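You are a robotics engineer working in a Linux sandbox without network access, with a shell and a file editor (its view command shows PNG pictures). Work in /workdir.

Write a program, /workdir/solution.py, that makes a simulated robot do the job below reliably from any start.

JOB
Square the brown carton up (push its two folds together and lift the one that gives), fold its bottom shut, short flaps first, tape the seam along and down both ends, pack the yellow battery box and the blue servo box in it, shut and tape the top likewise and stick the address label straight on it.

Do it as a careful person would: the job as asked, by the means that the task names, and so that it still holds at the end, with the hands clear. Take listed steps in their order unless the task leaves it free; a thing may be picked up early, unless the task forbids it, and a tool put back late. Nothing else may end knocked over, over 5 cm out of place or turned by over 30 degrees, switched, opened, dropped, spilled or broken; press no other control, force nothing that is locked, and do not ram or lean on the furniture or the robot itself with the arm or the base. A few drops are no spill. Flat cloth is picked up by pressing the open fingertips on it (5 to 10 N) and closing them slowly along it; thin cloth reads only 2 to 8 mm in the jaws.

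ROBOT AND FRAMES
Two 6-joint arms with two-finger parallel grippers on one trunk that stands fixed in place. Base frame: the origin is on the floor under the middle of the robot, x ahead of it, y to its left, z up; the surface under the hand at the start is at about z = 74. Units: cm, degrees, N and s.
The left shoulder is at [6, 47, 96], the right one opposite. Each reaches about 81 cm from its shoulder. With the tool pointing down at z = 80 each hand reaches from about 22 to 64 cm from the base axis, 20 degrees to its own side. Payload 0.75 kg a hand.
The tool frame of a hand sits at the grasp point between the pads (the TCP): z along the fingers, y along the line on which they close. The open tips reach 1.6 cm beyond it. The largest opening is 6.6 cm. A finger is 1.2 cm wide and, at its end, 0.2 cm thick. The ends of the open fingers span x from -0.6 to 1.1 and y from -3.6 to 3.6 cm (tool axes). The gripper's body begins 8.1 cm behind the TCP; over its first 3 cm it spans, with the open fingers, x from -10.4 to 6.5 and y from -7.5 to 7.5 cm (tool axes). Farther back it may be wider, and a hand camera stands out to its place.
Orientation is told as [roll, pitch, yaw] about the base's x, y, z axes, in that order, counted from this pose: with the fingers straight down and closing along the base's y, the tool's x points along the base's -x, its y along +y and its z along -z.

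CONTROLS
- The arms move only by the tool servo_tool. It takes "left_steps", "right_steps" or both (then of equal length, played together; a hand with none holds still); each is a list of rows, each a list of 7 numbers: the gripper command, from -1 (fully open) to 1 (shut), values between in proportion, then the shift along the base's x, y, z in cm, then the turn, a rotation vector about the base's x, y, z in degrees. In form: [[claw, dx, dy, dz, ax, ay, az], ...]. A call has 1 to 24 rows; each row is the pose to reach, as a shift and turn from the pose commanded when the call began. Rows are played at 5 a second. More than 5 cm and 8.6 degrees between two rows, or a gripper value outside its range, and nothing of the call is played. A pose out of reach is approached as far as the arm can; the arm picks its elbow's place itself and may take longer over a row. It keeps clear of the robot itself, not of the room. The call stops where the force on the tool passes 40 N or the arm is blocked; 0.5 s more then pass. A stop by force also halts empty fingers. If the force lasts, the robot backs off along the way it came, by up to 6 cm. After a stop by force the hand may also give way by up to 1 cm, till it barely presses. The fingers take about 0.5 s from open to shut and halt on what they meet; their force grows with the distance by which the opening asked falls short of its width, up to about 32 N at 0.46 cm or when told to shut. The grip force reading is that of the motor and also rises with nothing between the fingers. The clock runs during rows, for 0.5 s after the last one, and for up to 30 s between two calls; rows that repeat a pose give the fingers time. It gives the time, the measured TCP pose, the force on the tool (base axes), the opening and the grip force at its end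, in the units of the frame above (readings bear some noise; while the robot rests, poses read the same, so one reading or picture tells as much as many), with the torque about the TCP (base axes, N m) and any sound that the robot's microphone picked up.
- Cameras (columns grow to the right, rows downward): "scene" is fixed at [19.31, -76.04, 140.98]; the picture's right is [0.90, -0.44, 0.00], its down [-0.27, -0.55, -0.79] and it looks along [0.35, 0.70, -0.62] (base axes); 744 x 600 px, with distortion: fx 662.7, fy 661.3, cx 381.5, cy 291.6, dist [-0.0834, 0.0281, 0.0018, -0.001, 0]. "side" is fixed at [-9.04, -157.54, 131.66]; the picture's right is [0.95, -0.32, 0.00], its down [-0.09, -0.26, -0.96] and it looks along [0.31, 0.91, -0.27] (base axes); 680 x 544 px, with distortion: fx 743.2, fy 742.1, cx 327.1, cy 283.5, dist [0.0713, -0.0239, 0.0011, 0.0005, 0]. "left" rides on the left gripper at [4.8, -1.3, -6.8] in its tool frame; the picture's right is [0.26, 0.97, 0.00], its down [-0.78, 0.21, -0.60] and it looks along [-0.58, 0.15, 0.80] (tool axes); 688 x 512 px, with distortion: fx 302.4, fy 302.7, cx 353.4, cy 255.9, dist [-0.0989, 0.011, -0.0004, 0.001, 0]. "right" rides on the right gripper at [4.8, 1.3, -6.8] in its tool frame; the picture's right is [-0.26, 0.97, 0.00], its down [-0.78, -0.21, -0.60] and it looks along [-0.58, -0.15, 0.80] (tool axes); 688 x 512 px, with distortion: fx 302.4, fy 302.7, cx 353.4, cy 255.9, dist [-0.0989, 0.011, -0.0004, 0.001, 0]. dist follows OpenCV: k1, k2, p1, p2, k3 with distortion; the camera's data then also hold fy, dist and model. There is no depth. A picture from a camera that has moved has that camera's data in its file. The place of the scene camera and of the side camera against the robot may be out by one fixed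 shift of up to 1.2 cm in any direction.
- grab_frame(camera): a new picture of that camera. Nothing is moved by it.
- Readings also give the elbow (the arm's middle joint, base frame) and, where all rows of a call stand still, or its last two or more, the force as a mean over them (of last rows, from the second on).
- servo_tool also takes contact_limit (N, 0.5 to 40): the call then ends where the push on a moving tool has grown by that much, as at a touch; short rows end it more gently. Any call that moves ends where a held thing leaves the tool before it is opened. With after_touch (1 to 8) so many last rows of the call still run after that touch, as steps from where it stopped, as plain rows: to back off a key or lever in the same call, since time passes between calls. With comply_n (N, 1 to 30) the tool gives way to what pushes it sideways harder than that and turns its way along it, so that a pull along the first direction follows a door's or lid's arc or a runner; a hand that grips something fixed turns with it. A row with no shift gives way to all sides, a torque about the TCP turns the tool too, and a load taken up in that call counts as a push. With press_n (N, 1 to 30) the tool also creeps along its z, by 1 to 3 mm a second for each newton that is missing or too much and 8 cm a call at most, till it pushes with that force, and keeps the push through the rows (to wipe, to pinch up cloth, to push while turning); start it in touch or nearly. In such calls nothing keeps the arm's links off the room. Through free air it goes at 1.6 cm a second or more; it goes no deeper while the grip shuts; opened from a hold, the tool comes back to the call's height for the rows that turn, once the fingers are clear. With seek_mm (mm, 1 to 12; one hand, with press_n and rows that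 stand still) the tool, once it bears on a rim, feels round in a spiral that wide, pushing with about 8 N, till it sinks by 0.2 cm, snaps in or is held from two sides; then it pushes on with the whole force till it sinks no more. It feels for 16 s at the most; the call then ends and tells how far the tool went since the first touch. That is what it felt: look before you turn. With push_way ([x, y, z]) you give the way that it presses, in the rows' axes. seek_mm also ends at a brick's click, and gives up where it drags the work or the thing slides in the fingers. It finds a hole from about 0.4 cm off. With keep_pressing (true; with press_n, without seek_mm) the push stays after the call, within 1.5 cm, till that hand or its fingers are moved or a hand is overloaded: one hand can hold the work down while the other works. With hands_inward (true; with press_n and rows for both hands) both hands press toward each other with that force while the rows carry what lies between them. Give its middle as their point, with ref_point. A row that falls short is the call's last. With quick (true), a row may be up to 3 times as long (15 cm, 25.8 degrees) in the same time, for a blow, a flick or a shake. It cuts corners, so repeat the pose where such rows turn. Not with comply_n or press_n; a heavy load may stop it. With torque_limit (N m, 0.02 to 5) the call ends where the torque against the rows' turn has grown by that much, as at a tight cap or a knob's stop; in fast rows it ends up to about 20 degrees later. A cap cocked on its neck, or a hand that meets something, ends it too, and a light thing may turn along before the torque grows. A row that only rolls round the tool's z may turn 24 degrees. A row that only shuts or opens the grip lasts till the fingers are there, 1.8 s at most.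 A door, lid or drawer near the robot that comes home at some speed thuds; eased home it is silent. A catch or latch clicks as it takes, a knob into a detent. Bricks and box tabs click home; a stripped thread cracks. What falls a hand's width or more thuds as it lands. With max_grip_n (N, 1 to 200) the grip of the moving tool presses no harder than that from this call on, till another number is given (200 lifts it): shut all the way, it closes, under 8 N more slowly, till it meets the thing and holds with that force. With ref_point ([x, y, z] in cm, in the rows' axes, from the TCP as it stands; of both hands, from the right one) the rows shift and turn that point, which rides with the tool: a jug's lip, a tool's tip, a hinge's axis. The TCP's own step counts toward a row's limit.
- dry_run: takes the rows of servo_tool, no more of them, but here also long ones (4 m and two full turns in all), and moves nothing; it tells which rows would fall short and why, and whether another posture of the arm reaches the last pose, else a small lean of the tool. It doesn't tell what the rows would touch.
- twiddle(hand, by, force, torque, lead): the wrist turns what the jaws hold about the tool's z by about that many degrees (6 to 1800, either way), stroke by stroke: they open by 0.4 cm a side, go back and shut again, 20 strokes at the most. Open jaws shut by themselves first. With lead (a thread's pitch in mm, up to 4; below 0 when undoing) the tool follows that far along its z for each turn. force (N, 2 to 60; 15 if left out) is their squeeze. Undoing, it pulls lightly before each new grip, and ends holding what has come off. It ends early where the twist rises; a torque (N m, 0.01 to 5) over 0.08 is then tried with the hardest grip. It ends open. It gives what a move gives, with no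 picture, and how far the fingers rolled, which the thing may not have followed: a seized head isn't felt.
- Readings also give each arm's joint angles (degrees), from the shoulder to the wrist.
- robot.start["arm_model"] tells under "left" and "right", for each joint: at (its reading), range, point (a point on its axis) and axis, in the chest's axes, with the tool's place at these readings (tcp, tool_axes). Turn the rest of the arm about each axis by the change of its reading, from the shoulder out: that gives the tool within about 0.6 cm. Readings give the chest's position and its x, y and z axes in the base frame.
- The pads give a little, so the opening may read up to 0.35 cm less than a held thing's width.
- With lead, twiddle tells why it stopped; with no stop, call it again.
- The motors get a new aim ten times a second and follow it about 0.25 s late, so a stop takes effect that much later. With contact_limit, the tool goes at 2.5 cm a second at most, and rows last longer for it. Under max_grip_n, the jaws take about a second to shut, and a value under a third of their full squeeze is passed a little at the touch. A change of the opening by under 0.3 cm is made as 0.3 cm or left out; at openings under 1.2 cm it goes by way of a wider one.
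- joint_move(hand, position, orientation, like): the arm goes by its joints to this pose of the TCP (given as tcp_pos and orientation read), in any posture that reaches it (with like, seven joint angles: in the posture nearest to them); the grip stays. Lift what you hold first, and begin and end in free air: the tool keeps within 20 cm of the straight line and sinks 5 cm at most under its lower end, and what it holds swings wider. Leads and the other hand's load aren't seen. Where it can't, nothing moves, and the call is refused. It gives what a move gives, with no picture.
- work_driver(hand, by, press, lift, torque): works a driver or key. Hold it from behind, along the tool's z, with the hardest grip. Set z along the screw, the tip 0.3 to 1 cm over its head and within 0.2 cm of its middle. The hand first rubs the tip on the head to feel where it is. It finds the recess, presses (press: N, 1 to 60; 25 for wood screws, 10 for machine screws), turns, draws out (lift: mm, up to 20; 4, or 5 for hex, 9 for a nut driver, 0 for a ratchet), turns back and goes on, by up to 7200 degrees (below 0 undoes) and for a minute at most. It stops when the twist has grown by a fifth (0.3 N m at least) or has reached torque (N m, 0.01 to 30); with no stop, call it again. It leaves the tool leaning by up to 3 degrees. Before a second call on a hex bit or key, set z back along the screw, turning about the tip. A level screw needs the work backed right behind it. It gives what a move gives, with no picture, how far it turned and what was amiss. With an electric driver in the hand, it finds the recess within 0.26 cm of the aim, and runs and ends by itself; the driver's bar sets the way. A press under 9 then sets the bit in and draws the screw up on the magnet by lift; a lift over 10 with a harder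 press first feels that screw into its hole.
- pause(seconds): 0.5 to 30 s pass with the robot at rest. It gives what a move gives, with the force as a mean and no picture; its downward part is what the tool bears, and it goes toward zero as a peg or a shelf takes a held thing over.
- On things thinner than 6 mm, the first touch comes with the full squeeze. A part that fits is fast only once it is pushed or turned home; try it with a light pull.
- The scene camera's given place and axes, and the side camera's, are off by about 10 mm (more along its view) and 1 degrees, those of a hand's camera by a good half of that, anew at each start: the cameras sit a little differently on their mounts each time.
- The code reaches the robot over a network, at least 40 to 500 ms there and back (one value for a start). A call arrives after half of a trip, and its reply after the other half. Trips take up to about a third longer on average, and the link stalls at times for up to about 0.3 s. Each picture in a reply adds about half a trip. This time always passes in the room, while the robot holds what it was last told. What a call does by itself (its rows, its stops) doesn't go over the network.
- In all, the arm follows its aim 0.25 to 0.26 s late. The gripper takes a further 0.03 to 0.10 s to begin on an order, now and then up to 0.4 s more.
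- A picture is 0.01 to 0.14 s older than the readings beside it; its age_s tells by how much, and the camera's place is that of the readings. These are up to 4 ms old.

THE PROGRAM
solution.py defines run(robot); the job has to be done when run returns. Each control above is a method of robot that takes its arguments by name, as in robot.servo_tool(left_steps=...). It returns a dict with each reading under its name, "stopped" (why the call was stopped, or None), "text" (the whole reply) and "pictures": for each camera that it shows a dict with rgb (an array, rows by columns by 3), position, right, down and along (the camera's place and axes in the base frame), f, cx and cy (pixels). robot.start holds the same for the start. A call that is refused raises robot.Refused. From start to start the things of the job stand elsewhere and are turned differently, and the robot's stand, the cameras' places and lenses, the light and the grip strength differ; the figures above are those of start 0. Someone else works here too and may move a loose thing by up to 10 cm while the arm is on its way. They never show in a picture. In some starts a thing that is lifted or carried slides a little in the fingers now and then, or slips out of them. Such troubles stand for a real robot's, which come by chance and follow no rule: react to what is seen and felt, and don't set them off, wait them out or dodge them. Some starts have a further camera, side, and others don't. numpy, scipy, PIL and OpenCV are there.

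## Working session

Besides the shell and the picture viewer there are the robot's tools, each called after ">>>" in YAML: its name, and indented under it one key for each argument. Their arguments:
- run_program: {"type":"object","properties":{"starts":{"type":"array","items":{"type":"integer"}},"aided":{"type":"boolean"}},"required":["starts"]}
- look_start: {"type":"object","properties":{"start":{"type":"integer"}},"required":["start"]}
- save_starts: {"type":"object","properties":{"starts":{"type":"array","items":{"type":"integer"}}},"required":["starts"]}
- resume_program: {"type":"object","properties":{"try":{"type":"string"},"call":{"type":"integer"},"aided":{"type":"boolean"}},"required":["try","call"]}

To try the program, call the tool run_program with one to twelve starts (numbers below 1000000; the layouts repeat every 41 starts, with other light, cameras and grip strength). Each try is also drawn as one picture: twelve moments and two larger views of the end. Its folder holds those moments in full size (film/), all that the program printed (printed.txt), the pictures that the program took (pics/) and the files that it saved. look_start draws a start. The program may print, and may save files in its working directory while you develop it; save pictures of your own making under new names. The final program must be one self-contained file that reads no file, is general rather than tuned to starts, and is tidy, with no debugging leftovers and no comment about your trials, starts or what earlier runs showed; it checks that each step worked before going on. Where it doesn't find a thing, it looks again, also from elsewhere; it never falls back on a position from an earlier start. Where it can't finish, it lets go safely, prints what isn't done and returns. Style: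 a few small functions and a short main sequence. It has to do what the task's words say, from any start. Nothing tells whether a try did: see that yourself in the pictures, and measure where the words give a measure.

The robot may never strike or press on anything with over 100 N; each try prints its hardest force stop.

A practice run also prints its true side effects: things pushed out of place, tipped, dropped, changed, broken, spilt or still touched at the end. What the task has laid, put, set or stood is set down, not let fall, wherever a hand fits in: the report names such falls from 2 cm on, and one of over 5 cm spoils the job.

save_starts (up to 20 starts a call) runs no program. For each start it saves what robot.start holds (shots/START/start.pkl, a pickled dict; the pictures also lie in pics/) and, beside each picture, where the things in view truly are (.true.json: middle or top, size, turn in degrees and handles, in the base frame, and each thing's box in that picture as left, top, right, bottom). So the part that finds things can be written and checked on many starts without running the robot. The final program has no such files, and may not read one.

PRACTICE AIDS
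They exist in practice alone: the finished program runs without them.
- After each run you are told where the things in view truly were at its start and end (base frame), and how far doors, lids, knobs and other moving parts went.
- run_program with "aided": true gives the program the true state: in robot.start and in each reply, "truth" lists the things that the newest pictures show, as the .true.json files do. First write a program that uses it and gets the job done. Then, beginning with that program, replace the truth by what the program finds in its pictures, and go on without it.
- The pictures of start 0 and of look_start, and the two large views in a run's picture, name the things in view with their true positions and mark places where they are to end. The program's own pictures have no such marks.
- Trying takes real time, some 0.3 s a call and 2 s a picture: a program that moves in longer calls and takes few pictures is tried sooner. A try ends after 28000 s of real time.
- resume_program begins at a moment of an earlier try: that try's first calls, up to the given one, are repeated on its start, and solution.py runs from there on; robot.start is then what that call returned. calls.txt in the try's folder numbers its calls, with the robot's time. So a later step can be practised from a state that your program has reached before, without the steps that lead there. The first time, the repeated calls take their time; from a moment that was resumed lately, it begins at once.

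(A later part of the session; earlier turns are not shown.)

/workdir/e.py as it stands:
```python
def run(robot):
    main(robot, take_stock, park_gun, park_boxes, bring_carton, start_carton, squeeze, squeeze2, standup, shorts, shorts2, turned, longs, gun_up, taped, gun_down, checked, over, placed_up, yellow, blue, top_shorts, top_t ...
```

```bash
cd /workdir && ls && wc -l src/*.py e.py && cat b.sh l.sh m.sh && cat src/a_base.py
```

```text
b.sh
ba.py
ba2.py
ba3.py
cam.py
crop.py
dev.py
e.py
e_flip.py
fit.py
gun.py
k2.py
k3.py
kin.py
l.sh
lay.py
lay2.py
lib.py
m.sh
mont.py
o.py
off.py
old
pick_survey.py
pics
runs
shots
solution.py
src
start0
summ.py
t.py
t10.py
t2.py
t3.py
t4.py
t5.py
t6.py
t7.py
t8.py
t9.py
tp.py
v
  335 src/a_base.py
  214 src/b_sight.py
  114 src/c_fit.py
  102 src/d_things.py
  204 src/e_clear.py
  194 src/f_square.py
  244 src/g_flaps.py
  122 src/h_tape.py
  122 src/i_pack.py
  121 src/z_dev.py
    2 e.py
 1774 total
#!/bin/bash
cd /workdir; cat src/[a-y]_*.py src/z_dev.py "$@" > solution.py; python3 -c "import solution"
#!/bin/bash
# l.sh [n] : print the last run's logs
cd /workdir; n=${1:-$(ls runs | sort -V | tail -1 | cut -d_ -f1)}; for d in runs/${n}_*; do echo "### $d"; grep -v -E "${SKIP:-^NOTHING}" $d/log.txt | cut -c1-${CUT:-220} | tail -n ${N:-200}; done
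#!/bin/bash
# m.sh cols width pattern... : montage of the last run's pictures
cd /workdir; rm -f v/a.png; d=${D:-runs/$(ls runs | sort -V | tail -1)}; c=$1; w=$2; shift 2; f=""; for p in "$@"; do f="$f $(ls $d/*$p*.png 2>/dev/null)"; done; python3 mont.py v/a.png $c $w $f
"""Sets up a flat carton, tapes its bottom, packs two boxes, tapes its top and sticks the label on.

Lengths are in cm, angles in degrees. A hand's pose is the point between its fingertips and its tool axes.
"""
import itertools

import cv2
import numpy as np
from scipy import ndimage
from scipy.optimize import least_squares
from scipy.spatial.transform import Rotation

X, Y, UP = np.eye(3)
DOWN = np.diag([-1.0, 1.0, -1.0])       # tool axes with the fingers straight down
FLIP = np.diag([-1.0, -1.0, 1.0])       # half a roll of the hand
OPEN, SHUT = 6.6, 0.0                   # openings of the fingers
TABLE = 74.0
TIP = 1.6                               # from the TCP to the fingertips
FRICTION = np.array([0.17, 0.38, 0.45, 0.15, 0.3, 0.15])    # by how much each joint trails its command, unloaded
SAG = np.array([0, 1.6, -0.2, 0, 0, 0])                     # and by how much it hangs below it
JOINT_MIN = np.array([-175, -104, 16, -175, -105, -175])
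JOINT_MAX = np.array([175, 70, 178, 175, 126, 175])
FINGER = np.array([[-0.6, 0, 0], [1.1, 0, 0], [-0.6, 0.3, 0], [1.1, 0.3, 0],       # from its inner face
                   [3.2, 0, -7], [-3.2, 0, -7], [3.2, 1.9, -7], [-3.2, 1.9, -7]])
PALM = np.array([[x, y, z] for x, half, z in ((1.5, 7.5, -9.7), (-1.5, 7.5, -9.7), (6.5, 2.5, -8.2), (-10.4, 2.1, -11),
                                              (-7, 2.1, -9.7), (0, 3, -21)) for y in (-half, 0, half)])


class Trouble(Exception):
    """A step did not work."""


# ---------------------------------------------------------------- geometry

def unit(v):
    v = np.asarray(v, float)
    return v / np.linalg.norm(v)


def spin(vector):
    """The rotation matrix of a rotation vector."""
    return cv2.Rodrigues(np.radians(np.asarray(vector, float)))[0]


def turn(axis, angle):
    return spin(unit(axis) * angle)


def rotvec(R):
    return np.degrees(Rotation.from_matrix(R).as_rotvec())


def wrap(angle, period=360):
    return (angle + period / 2) % period - period / 2


def heading(angle):
    return turn(UP, angle) @ X


def bearing(v):
    return np.degrees(np.arctan2(v[1], v[0]))


def point(xy, z):
    return np.array([xy[0], xy[1], z], float)


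def tool(z, y):
    """Tool axes with the fingers along z, closing along y."""
    z = unit(z)
    y = unit(np.asarray(y, float) - z * np.dot(y, z))
    return np.column_stack([np.cross(y, z), y, z])


def slant(way, dip):
    """Tool axes with the fingers pointing that way and dipped below the level, the camera underneath."""
    return tool(cos(dip) * unit(way) - sin(dip) * UP, np.cross(UP, way))


def hand_points(p, R, opening=OPEN):
    """Points on the outside of a hand."""
    finger = np.concatenate([a + np.linspace(0, 1, 6)[:, None] * (b - a)
                             for a, b in zip(FINGER[[1, 0, 3, 2]], FINGER[4:])]) + opening / 2 * Y
    return p + np.concatenate([finger, finger * [1, -1, 1], PALM]) @ R.T


def extent(R, opening, way):
    """How far the fingertips stand out that way from the point between them."""
    tips = FINGER[:4] + opening / 2 * Y
    return (np.concatenate([tips, tips * [1, -1, 1]]) @ R.T @ way).max()


def cos(angle):
    return np.cos(np.radians(angle))


def sin(angle):
    return np.sin(np.radians(angle))


class Frame:
    """A place on the table, with the axes u (its heading) and v (to the left of that)."""

    def __init__(self, pose):
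        self.pose = np.array(pose, float)
        self.u, self.v = heading(pose[2]), heading(pose[2] + 90)

    def at(self, u, v, height):
        return point(self.pose, TABLE + height) + u * self.u + v * self.v

    def local(self, points):
        return (points - self.at(0, 0, 0)) @ np.column_stack([self.u, self.v, UP])


# ---------------------------------------------------------------- the arms

class Arm:
    """One arm: its kinematics, where it truly is (p, R), and where it was last sent (aim, aim_R)."""

    def __init__(self, side):
        self.side = side
        self.mirror = np.array([1, 1, 1, 1, 1, 1] if side == 'right' else [-1, 1, 1, -1, 1, -1])
        self.shoulder = np.array([6, -47 * self.mirror[0], 96.0])
        self.offset = np.zeros(6)       # true joint angles less the readings
        self.mount = np.zeros(6)        # shift and turn of the hand camera on its mount
        self.grip = OPEN
        self.busy = False               # holding the carton down

    def forward(self, q):
        a = q * self.mirror
        upper = spin(a[0] * UP) @ spin(a[1] * Y)
        fore = upper @ spin(a[2] * Y)
        R = fore @ spin(a[3] * UP) @ spin(a[4] * Y) @ spin(a[5] * UP)
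        return self.shoulder + upper @ [5.95, 0, 30] + 30 * fore[:, 2] + (20 + TIP) * R[:, 2], R

    def joints(self, p, R, near=None):
        """The joint angles for a pose, or None beyond reach."""
        w = p - (20 + TIP) * R[:, 2] - self.shoulder
        waist, r, upper = bearing(w), np.hypot(w[0], w[1]), np.hypot(5.95, 30)
        c = (w @ w - upper ** 2 - 900) / (60 * upper)
        if abs(c) > 1:
            return None
        bend, crank = np.arccos(c), np.arctan2(5.95, 30)
        lift = np.degrees(np.arctan2(r, w[2]) - np.arctan2(30 * np.sin(bend), upper + 30 * np.cos(bend)) - crank)
        elbow = np.degrees(bend + crank)
        M = (spin(waist * UP) @ spin((lift + elbow) * Y)).T @ R
        pitch = np.degrees(np.arccos(np.clip(M[2, 2], -1, 1)))
        q = np.array([waist, lift, elbow, bearing(M[:, 2]), pitch, bearing(M[2] * [-1, 1, 1])])
        both = [wrap(q) * self.mirror, wrap(q + [0, 0, 0, 180, -2 * pitch, 180]) * self.mirror]
        return both[0] if near is None else min(both, key=lambda s: np.abs(s - near).sum())

    def slack(self, p, R):
        """How far the nearest joint is from its end at this pose; below 0 it is out of reach."""
        q = self.joints(p, R)
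        return -99.0 if q is None else min(np.min(q - JOINT_MIN), np.min(JOINT_MAX - q))

    def easier(self, p, R):
        """These tool axes or the same rolled half a turn, whichever twists the wrist less."""
        return min(R, R @ FLIP, key=lambda axes: 999 if self.slack(p, axes) < -90 else abs(self.joints(p, axes)[5]))

    def arc(self, start, end, n):
        """Poses at which each joint turns evenly, with the arm raised where the hand would swing low."""
        t = np.linspace(0, 1, n + 1)[:, None]
        for rise in range(0, 25, 3):
            poses = [self.forward(q) for q in start + t * (end - start) - rise * np.sin(np.pi * t) * np.eye(6)[1]]
            lowest = np.array([hand_points(p, R)[:, 2].min() for p, R in poses])
            if lowest.min() > min(lowest[0], lowest[-1], 100) - 0.7:
                break
        return poses[1:]

    def true_pose(self, q, p, R, offset):
        """Where a pose that is read at these joint angles truly is."""
        (p0, R0), (p1, R1) = self.forward(q), self.forward(q + offset)
        return p + p1 - p0, R1 @ R0.T @ R

    def read(self, reply):
        r = {k[len(self.side) + 1:]: v for k, v in reply.items() if k.startswith(self.side + '_')}
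        R = Rotation.from_euler('xyz', r['orientation'], degrees=True).as_matrix() @ DOWN
        self.q = np.delete(np.array(r['joint angles'], float), 2)
        self.reading = (self.q, np.array(r['tcp_pos']) + TIP * R[:, 2], R)
        self.p, self.R = self.true_pose(*self.reading, self.offset)
        self.force = np.array(r.get('mean force', r['force']), float)
        self.width = r['width']

    def rest(self):
        """After a stop, aim and command are where the hand is."""
        self.aim, self.aim_R = self.p, self.R
        self.told, self.told_R = self.reading[1:]
        self.last, self.lead = self.q + self.offset, np.zeros(6)

    def trim(self):
        """In free air, the next move makes up for what the hand misses its aim by."""
        self.told = self.told + self.p - self.aim
        self.told_R = self.R @ self.aim_R.T @ self.told_R
        self.last = self.q + self.offset

    def commands(self, path, lead):
        """What to tell the arm for a path: less the joints' offsets and sag, and ahead by what friction holds back."""
        out = []
        for p, R, grip in path:
            q = self.joints(p, R, self.last)
            if q is None:
                raise Trouble(f'the {self.side} hand cannot reach {np.round(p)}')
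            if lead:
                band = FRICTION + 0.52 * (sin(q[1] + 11) + sin(q[1] + q[2])) * np.eye(6)[1]
                self.lead = np.clip(self.lead + 8 * band * (q - self.last), -band, band)
            out.append((*self.forward(q - self.offset - SAG + self.lead), grip))
            self.last = q
        return out

    def rows(self, commands):
        """Rows for servo_tool, counted from what the arm was last told."""
        tcp, R0 = self.told - TIP * self.told_R[:, 2], self.told_R
        self.told, self.told_R = commands[-1][:2]
        return [[float(v) for v in (1 - 2 * grip / OPEN, *(p - TIP * R[:, 2] - tcp), *rotvec(R @ R0.T))]
                for p, R, grip in commands]


def interpolate(starts, goals, step, sweep):
    """For each arm, evenly spaced poses from its start through its goals; the arms pass their goals together."""
    paths, now = {arm: [] for arm in goals}, starts
    for k in range(max(map(len, goals.values()))):
        to = {}
        for arm, stops in goals.items():
            stop = tuple(stops[min(k, len(stops) - 1)]) + (None,) * 3
            to[arm] = [old if new is None else new for old, new in zip(now[arm], stop)]
        turns = {arm: rotvec(to[arm][1] @ now[arm][1].T) for arm in goals}
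        need = max(max(np.linalg.norm(to[arm][0] - now[arm][0]) / step, np.linalg.norm(turns[arm]) / sweep)
                   for arm in goals)
        for t in np.linspace(0, 1, max(1, int(np.ceil(need - 1e-6))) + 1)[1:]:
            for arm in goals:
                (p, R, _), (p1, _, grip) = now[arm], to[arm]
                paths[arm].append((p + t * (p1 - p), spin(t * turns[arm]) @ R, grip))
        now = to
    return paths


class Bot:
    """Moves both arms, in true coordinates."""

    def __init__(self, robot):
        self.robot = robot
        self.places = {}        # where things were last seen
        self.rim = None         # how high the carton's rim is, once it stands
        self.L, self.R = self.arms = Arm('left'), Arm('right')
        self.note(robot.start)
        for arm in self.arms:
            arm.rest()

    def note(self, reply):
        self.reply = reply
        for arm in self.arms:
            arm.read(reply)

    def pause(self, seconds=0.5):
        self.note(self.robot.pause(seconds=seconds))

    def play(self, paths, free=False, lead=True, **options):
        """Plays a path for each arm. Gives the reason of a stop, or None."""
        feels = 'press_n' in options
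        commands = {arm: arm.commands(path, lead and not feels) for arm, path in paths.items()}
        commands = interpolate({arm: (arm.told, arm.told_R, arm.grip) for arm in paths}, commands, 4.5, 8)
        for arm, path in paths.items():
            arm.aim, arm.aim_R, arm.grip = path[-1]
        for i in range(0, max(map(len, commands.values())), 24):
            rows = {arm.side + '_steps': arm.rows(c[i:i + 24]) for arm, c in commands.items()}
            self.note(self.robot.servo_tool(**rows, **options))
            why = self.reply['stopped'] or ('out of reach' if 'out of reach' in self.reply['text'] else None)
            if why or feels:
                for arm in paths:
                    arm.rest()
            if why:
                return why
        if free:
            for arm in paths:
                arm.trim()
        return None

    def go(self, goals, step=2.5, sweep=5.5, **options):
        """Straight moves through goals = {arm: [(p, R, grip), ...]}; what is None or left out stays."""
        starts = {arm: (arm.aim, arm.aim_R, arm.grip) for arm in goals}
        return self.play(interpolate(starts, goals, step, sweep), **options)

    def move(self, arm, p=None, R=None, grip=None, **options):
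        return self.go({arm: [(p, R, grip)]}, **options)

    def check(self, why):
        if why:
            raise Trouble(f'a move was cut short ({why})')

    def travel(self, goals):
        """A move through free air to goals = {arm: (p, R, grip)}."""
        ends = {arm: (arm.q + arm.offset, arm.joints(p, R)) for arm, (p, R, _) in goals.items()}
        if any(q is None for _, q in ends.values()):
            raise Trouble('a pose is out of reach')
        n = int(max(np.abs(q1 - q0) @ [1.5, 1.5, 1.2, 0.7, 0.7, 0.7] for q0, q1 in ends.values()) / 6) + 3
        self.check(self.play({arm: [(p, R, goals[arm][2]) for p, R in arm.arc(*ends[arm], n)] for arm in goals},
                             free=True))

    def reach(self, goals, **options):
        """A straight move through free air that ends exactly at its goals."""
        self.check(self.go(goals, free=True, **options))
        for _ in range(2):
            off = [arm for arm in goals if np.linalg.norm(arm.aim - arm.p) > 0.2]
            if off:
                self.check(self.go({arm: [()] for arm in off}, free=True))

    def bear(self, arm, force, way=-UP, most=4.0):
        """The hand goes on along the way until it pushes with that force."""
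        gone = 0
        while gone == 0 or force + arm.force @ way > 0.5:
            step = np.clip((force + arm.force @ way) / 20, 0.25, 0.7)
            gone += step
            if gone > most:
                raise Trouble('the hand meets nothing to press on')
            self.check(self.move(arm, arm.aim + step * way, step=0.5))

    def feel(self, arm, p):
        """The hand comes down on what it should touch at p, and lifts off. Gives how much higher that was."""
        self.reach({arm: [(p + 1.5 * UP,)]})
        self.check(self.move(arm, p - 0.6 * UP, step=0.5))
        higher = (arm.p - p) * UP
        self.reach({arm: [(p + higher + 0.9 * UP,)]}, step=0.7)
        print('   felt', arm.side, higher[2].round(2))  #DEV
        return higher

    def grip(self, arm, opening, force=200):
        """Moves only the fingers; what slides between them on the way does not end that. Gives their opening."""
        for _ in range(4):
            why = self.play({arm: [(arm.aim, arm.aim_R, opening)] * 6}, max_grip_n=force)
            if 'held thing' not in (why or ''):
                break
        self.check(why)
        return arm.width
```

```bash
cd /workdir && cat src/b_sight.py src/c_fit.py
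```

```text
# ---------------------------------------------------------------- the hand cameras

CAMERA = np.array([4.8, 1.3, -8.4])         # the right hand's, from the fingertips; the left one's is mirrored
SIGHT = np.array([-0.38, -0.12, 0.92])      # the way in which it sees past the fingers best
ASIDE = {'left': [28, 42, 104], 'right': [30, -56, 102]}
SURVEY = {      # joint angles from which the cameras see the table with the wrists set very differently
    'left': [[7, -19, 140, 74, 40, 104], [9, 10, 93, 35, 96, -12], [40, 30, 74, 41, 89, 1],
             [32, 40, 48, 45, 94, 100], [59, 5, 93, -1, 56, 101], [47, 33, 54, -10, 79, -99],
             [70, 10, 110, -69, 42, -112]],
    'right': [[-35, -19, 136, 63, 68, 84], [-17, 10, 107, 55, 80, 95], [35, -10, 137, 79, 39, 18],
              [31, 29, 72, 31, 90, 14], [40, 31, 53, -17, 99, -110], [54, 30, 75, -52, 93, -121],
              [41, -29, 139, -56, 66, -53]]}


class View:
    """A picture from a hand camera: projects points and casts rays in the base frame."""

    def __init__(self, picture, arm):
        self.arm, self.reading, self.width = arm, arm.reading, arm.width
        self.rgb = np.ascontiguousarray(picture['rgb'])
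        self.K = np.array([[picture['f'], 0, picture['cx']], [0, picture.get('fy', picture['f']), picture['cy']],
                           [0, 0, 1.0]])
        self.dist = np.array(picture.get('dist', np.zeros(5)), float)
        u, _, vt = np.linalg.svd(np.column_stack([picture['right'], picture['down'], picture['along']]))
        _, p, R = arm.reading
        self.in_hand = R.T @ (picture['position'] - p), R.T @ u @ vt
        self.place()

    def place(self):
        """Puts the camera where the arm's calibration says it is."""
        p, R = self.hand = self.arm.true_pose(*self.reading, self.arm.offset)
        self.p = p + R @ (self.in_hand[0] + self.arm.mount[:3])
        self.R = R @ spin(self.arm.mount[3:]) @ self.in_hand[1]
        self.cache = {}

    def project(self, points):
        c = (points - self.p) @ self.R
        x, y = (np.clip(c[..., k] / np.maximum(c[..., 2], 1e-3), -1.7, 1.7) for k in (0, 1))
        k1, k2, p1, p2, k3 = self.dist
        r2 = np.minimum(x * x + y * y, 3.0)
        k = 1 + r2 * (k1 + r2 * (k2 + r2 * k3))
        bent = x * k + 2 * p1 * x * y + p2 * (r2 + 2 * x * x), y * k + p1 * (r2 + 2 * y * y) + 2 * p2 * x * y
        return np.stack(bent, -1) * self.K[[0, 1], [0, 1]] + self.K[:2, 2]

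    def rays(self, pixels):
        """In the camera's axes."""
        flat = cv2.undistortPointsIter(np.reshape(pixels, (-1, 1, 2)).astype(float), self.K, self.dist, None, None,
                                       (cv2.TERM_CRITERIA_COUNT, 25, 0))[:, 0]
        return np.column_stack([flat, np.ones(len(flat))])

    def sample(self, image, points):
        """The image's values where the points are seen; zero outside the picture."""
        pixels = self.project(points).astype(np.float32)
        rows = pixels.reshape(-1, pixels.shape[-2], 2)
        values = np.concatenate([cv2.remap(image, part, None, cv2.INTER_LINEAR)
                                 for part in np.array_split(rows, len(rows) // 30000 + 1)])
        return values.reshape(pixels.shape[:-1] + image.shape[2:])

    def clear(self):
        """A mask of the picture without its rim and the hand's own fingers."""
        if 'clear' not in self.cache:
            mask = np.ones(self.rgb.shape[:2], np.float32)
            for side in (-1, 1):
                outline = (FINGER + self.width / 2 * Y) * [1, side, 1]
                pixels = self.project(self.hand[0] + outline @ self.hand[1].T)
                pixels = np.concatenate([pixels, pixels[-4:] + [side * 150, 400], pixels[-4:] + [0, 400]])
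                cv2.fillConvexPoly(mask, cv2.convexHull(pixels.astype(np.int32)), 0)
            self.cache['clear'] = cv2.erode(mask, np.ones((11, 11)), borderValue=0)
        return self.cache['clear']

    def sees(self, points):
        return self.sample(self.clear(), points) > 0.99

    def edges(self, blur):
        if blur not in self.cache:
            self.cache[blur] = edge_field(self.rgb, self.clear(), blur)
        return self.cache[blur]


def grid(low, high, z, per_cm):
    """Level points in rows of y and columns of x."""
    x, y = np.meshgrid(*(np.arange(a, b, 1 / per_cm) for a, b in zip(low, high)))
    return np.stack([x, y, np.full_like(x, z)], -1)


def table_features(view):
    """Places, rays and descriptors of the features in a view, found as if seen from straight above."""
    low, per_cm = np.array([18, -60]), 11
    points = grid(low, [72, 32], TABLE, per_cm)
    steep = np.linalg.norm(points - view.p, axis=-1) < 1.8 * (view.p[2] - TABLE)
    mask = cv2.erode((view.sees(points) & steep).astype(np.uint8), np.ones((7, 7)))
    image = view.sample(view.rgb[..., 2] // 2 + view.rgb[..., 1] // 2, points)
    found, descriptors = cv2.SIFT_create(contrastThreshold=0.006).detectAndCompute(image, mask)
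    best = np.argsort([-f.response for f in found])[:2500]
    places = np.array([point(low + np.array(found[k].pt) / per_cm - 0.25 / per_cm, TABLE) for k in best])
    return places, view.rays(view.project(places)), descriptors[best]


def matched_rays(views):
    """For features that look alike in two views: the views' numbers, the rays, and whether they fit a plane."""
    features, out = [table_features(v) for v in views], []
    for (i, a), (j, b) in itertools.combinations(enumerate(features), 2):
        pairs = np.array([(m.queryIdx, m.trainIdx) for m, other in cv2.BFMatcher().knnMatch(a[2], b[2], k=2)
                          if m.distance < 0.85 * other.distance], int).reshape(-1, 2)
        pairs = pairs[np.linalg.norm(a[0][pairs[:, 0]] - b[0][pairs[:, 1]], axis=1) < 10]
        if len(pairs) >= 10:
            good = cv2.findHomography(a[0][pairs[:, 0], :2], b[0][pairs[:, 1], :2], cv2.RANSAC, 0.3)[1].ravel()
            out += [(i, j, a[1][m], b[1][n], bool(g) and good.sum() >= 12) for (m, n), g in zip(pairs, good)]
    return [np.array(column) for column in zip(*out)]


def calibrate(arms, views):
    """Finds the joints' offsets and the cameras' mounts at which all views agree. Gives what is left of the error."""
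    first, second, first_ray, second_ray, use = matched_rays(views)
    spread = np.tile([1, 0.25, 0.25, 3, 3, 3, 0.7, 0.7, 0.9, 0.5, 0.5, 0.5], 2)

    def meeting(x):
        """How far each two rays miss each other, how high over the table they meet, and at what angle."""
        for arm, part in zip(arms, x.reshape(2, 2, 6)):
            arm.offset, arm.mount = part
        for v in views:
            v.place()
        places, axes = np.array([v.p for v in views]), np.array([v.R for v in views])
        ways = [np.einsum('nij,nj->ni', axes[k], ray) for k, ray in ((first, first_ray), (second, second_ray))]
        slopes = [w[:, :2] / w[:, 2:] for w in ways]
        hits = [places[k, :2] + s * (TABLE - places[k, 2:]) for k, s in zip((first, second), slopes)]
        gap, parallax = hits[0] - hits[1], slopes[0] - slopes[1]
        angle = np.linalg.norm(parallax, axis=1)
        return ((gap[:, 0] * parallax[:, 1] - gap[:, 1] * parallax[:, 0]) / angle,
                -(gap * parallax).sum(1) / angle ** 2, angle)

    def errors(x, noise, use, level):
        miss, height, angle = meeting(x)
        e = np.concatenate([miss[use], (height * angle)[level]]) / noise
        return np.concatenate([np.sign(e) * np.sqrt(np.log1p(e * e)) * 0.5, x / spread])

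    x, level = np.zeros(24), np.zeros_like(use)
    for noise in (1.0, 0.2, 0.1, 0.07, 0.07):
        x = least_squares(errors, x, args=(noise, use, level), x_scale=spread, max_nfev=10).x
        miss, height, angle = meeting(x)
        if noise < 1:
            use = (np.abs(miss) < 0.3) & (height > -1.5) & (height < 12)
            heights = np.arange(-1.5, 1.5, 0.02)
            density = np.exp(-((height[use & (angle > 0.3), None] - heights) / 0.15) ** 2).sum(0)
            peaks = (density == ndimage.maximum_filter1d(density, 31)) & (density > 0.35 * density.max())
            level = use & (np.abs(height - heights[peaks][0]) < 0.2 + 0.05 / angle) & (angle > 0.2)
    print('CAL', use.sum(), level.sum(), np.bincount(np.r_[first[use], second[use]]), np.median(np.abs(miss[use])).round(3), heights[peaks], '\n', x.reshape(2, 12))  #DEV
    return np.median(np.abs(miss[use]))


def photo(bot, arm):
    return View(bot.robot.grab_frame(camera=arm.side)['pictures'][arm.side], arm)


def look(bot, arm, target, distance, *sights):
    """Pictures of the target from that distance, looking about along each sight. The hand starts high and empty."""
    views, mirror = [], np.array([1, arm.mirror[0], 1])
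    for sight in sights or [-UP]:
        options = []
        for lean, roll in itertools.product((0, 0.2, 0.4, 0.7), range(0, 360, 20)):
            way = unit(unit(sight) + lean * heading(bearing(target - arm.shoulder)))
            R = turn(way, roll) @ tool(way, Y) @ tool(SIGHT * mirror, Y).T
            p = target - distance * way - R @ (CAMERA * mirror)
            q, hand = arm.joints(p, R), hand_points(p, R)
            free = np.all((hand[:, 0] < 60) & ((hand[:, 0] > 20) | (hand[:, 2] > 93)))
            if free and arm.slack(p, R) > 6 and q[4] > 15 and abs(q[3]) < 100:
                options.append((np.abs(q - arm.q).sum() + 500 * lean, p, R))
        if options:
            _, p, R = min(options, key=lambda o: o[0])
            bot.travel({arm: (p, R, OPEN)})
            bot.pause()
            views.append(photo(bot, arm))
    if not views:
        raise Trouble('there is no place to look from')
    keep('look', views)  #DEV
    return views


def rise(bot, *arms, height=95):
    """The hands go straight up, drawing in where they have to."""
    goals = {}
    for arm in arms:
        p = point(arm.aim, max(arm.aim[2], height))
        while arm.slack(p, arm.aim_R) < -90:
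            p = p - heading(bearing(p - arm.shoulder))
        goals[arm] = [(p,)]
    bot.check(bot.go(goals, free=True))


def stand_aside(bot, *arms):
    """The hands rise and go to the sides."""
    rise(bot, *arms)
    bot.travel({arm: (np.array(ASIDE[arm.side], float), DOWN, OPEN) for arm in arms})


def survey(bot):
    """Looks over the table with both hands, and calibrates them on what they see."""
    views = []
    stand_aside(bot, *bot.arms)
    for arm in bot.arms:
        for q in SURVEY[arm.side]:
            bot.travel({arm: (*arm.forward(np.array(q, float)), OPEN)})
            bot.pause()
            views.append(photo(bot, arm))
        stand_aside(bot, arm)
    keep('survey', views)  #DEV
    if calibrate(bot.arms, views) > 0.1:
        raise Trouble('the hand cameras do not agree')
    for arm in bot.arms:
        arm.read(bot.reply)
        arm.rest()
    return views


# ---------------------------------------------------------------- fitting shapes to pictures

def edge_field(rgb, clear, blur):
    """Where a picture has edges and which way they run: the cosine and sine of twice their normal's angle."""
    image = cv2.GaussianBlur(np.log(rgb.astype(np.float32) + 15), (0, 0), 0.8)
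    dy, dx = np.gradient(image, axis=(0, 1))
    energy = cv2.GaussianBlur((dx * dx + dy * dy).mean(2), (0, 0), 1.6) + 0.009 ** 2
    field = np.stack([(dx * dx - dy * dy).mean(2), (2 * dx * dy).mean(2)], -1) * (clear / energy)[..., None]
    return cv2.GaussianBlur(field, (0, 0), blur) * np.float32(np.sqrt(1 + blur ** 2 / 2))


def hidden(eye, points, faces):
    """Which points the faces (parallelograms) hide from the eye."""
    a, b = faces[:, 1] - faces[:, 0], faces[:, 3] - faces[:, 0]
    frames = np.linalg.inv(np.stack([a, b, np.cross(a, b) / np.linalg.norm(np.cross(a, b), axis=1)[:, None]], -1))
    e = np.einsum('fij,fj->fi', frames, eye - faces[:, 0])
    p = np.einsum('fij,nfj->nfi', frames, points[:, None] - faces[:, 0])
    t = e[:, 2] / (e[:, 2] - p[..., 2] + 1e-9)
    hit = e[:, :2] + t[..., None] * (p[..., :2] - e[:, :2])
    return ((t > 0) & (t < 0.998) & (hit > 0).all(-1) & (hit < 1).all(-1)).any(1)


def agreement(views, shape, guess, spacing):
    """A function that tells how well the shape's edges lie on the views' edges, for many poses near the guess."""
    faces = shape(guess[None])[0]
    ends = np.roll(faces, -1, 1).reshape(-1, 3)
    counts = np.round(np.linalg.norm(ends - faces.reshape(-1, 3), axis=1) / spacing).astype(int)
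    edge = np.repeat(np.arange(len(counts)), counts)
    part = np.concatenate([(np.arange(n) + 0.5) / max(n, 1) for n in counts])[:, None]

    def marks(x):
        faces = shape(x)
        a, b = (f.reshape(len(x), -1, 3)[:, edge] for f in (faces, np.roll(faces, -1, 2)))
        return (a + part * (b - a)).astype(np.float32), (b - a).astype(np.float32)

    points = marks(guess[None])[0][0]
    shown = [v.sees(points) & ~hidden(v.p, points, faces) for v in views]

    def score(x, blur):
        points, ways = marks(x)
        total = np.zeros(len(x))
        for v, seen in zip(views, shown):
            if seen.any():
                here = v.project(points[:, seen])
                dx, dy = np.moveaxis(v.project(points[:, seen] + 0.02 * ways[:, seen]) - here, -1, 0)
                field = cv2.remap(v.edges(blur), here.astype(np.float32), None, cv2.INTER_LINEAR)
                total += ((field[..., 0] * (dy * dy - dx * dx) - field[..., 1] * 2 * dx * dy)
                          / (dx * dx + dy * dy + 1e-9)).sum(1)
        return total / max(np.sum(shown), 20)

    return score


def fit(views, shape, guess, spread, tries=1200, spacing=1.5):
    """The pose near the guess at which the shape fits the views best, and how well it fits."""
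    random, guess, spread = np.random.default_rng(0), np.array(guess, float), np.array(spread, float)
    crowd = guess + spread * random.normal(size=(tries, len(guess)))
    for blur, rounds in ((5, 5), (2, 6), (0.6, 6)):
        score = agreement(views, shape, crowd[:20].mean(0) if blur < 5 else guess, spacing)
        for _ in range(rounds):
            crowd = crowd[np.argsort(-score(crowd, blur))[:40]]
            a, b, c = crowd[random.integers(0, 40, (3, 200))]
            steps = spread * random.normal(size=a.shape) * (random.random(a.shape) < 0.4) * 0.1 * blur
            crowd = np.concatenate([crowd, a + 0.6 * (b - c) + steps * random.random((200, 1))])
    scores = score(crowd, 0.6)
    return crowd[scores.argmax()], scores.max()


def placed(faces, x):
    """Faces put on the table at the places and turns x[:, :3]."""
    c, s = (f(np.radians(x[:, 2]))[:, None, None] for f in (np.cos, np.sin))
    along, across, up = np.moveaxis(faces + np.zeros((len(x), 1, 1, 1)), -1, 0)
    return np.stack([x[:, 0, None, None] + c * along - s * across, x[:, 1, None, None] + s * along + c * across,
                     TABLE + up], -1)


def face(corner, a, b):
    corner, a, b = np.broadcast_arrays(corner, a, b)
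    return np.stack([corner, corner + a, corner + a + b, corner + b], -2)


def block(size, middle=(0, 0), foot=0.0):
    """The top and the sides of a block."""
    a, b, c = np.diag(size)
    low = point(middle, foot) - (a + b) / 2
    return np.array([face(low + c, a, b), face(low, a, c), face(low + b, a, c), face(low, b, c), face(low + a, b, c)])


def mosaic(views, images, points):
    """The views' images at the points, blended so that the steepest views count most."""
    weights = np.array([v.sees(points) * ((v.p[2] - points[..., 2]) / np.linalg.norm(points - v.p, axis=-1)) ** 4
                        for v in views])
    values = np.array([v.sample(image, points) for v, image in zip(views, images)])
    return np.einsum('vij,vij...->ij...', weights / (weights.sum(0) + 0.02), values)


class Plan:
    """The table from straight above, pieced together from views at one height; shapes are fitted to it roughly."""
    low, high, per_cm, p = np.array([16, -86]), np.array([76, 38]), 4, np.array([45, 0, 1e4])

    def __init__(self, views, height):
        self.views, self.points = views, grid(self.low, self.high, TABLE + height, self.per_cm)
        self.rgb = mosaic(views, [cv2.GaussianBlur(v.rgb, (0, 0), 1) for v in views], self.points)

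    def project(self, points):
        return (points[..., :2] - self.low) * self.per_cm

    def sees(self, points):
        return np.ones(points.shape[:-1], bool)

    def edges(self, blur):
        return edge_field(self.rgb, 1.0, blur).astype(np.float32)
```

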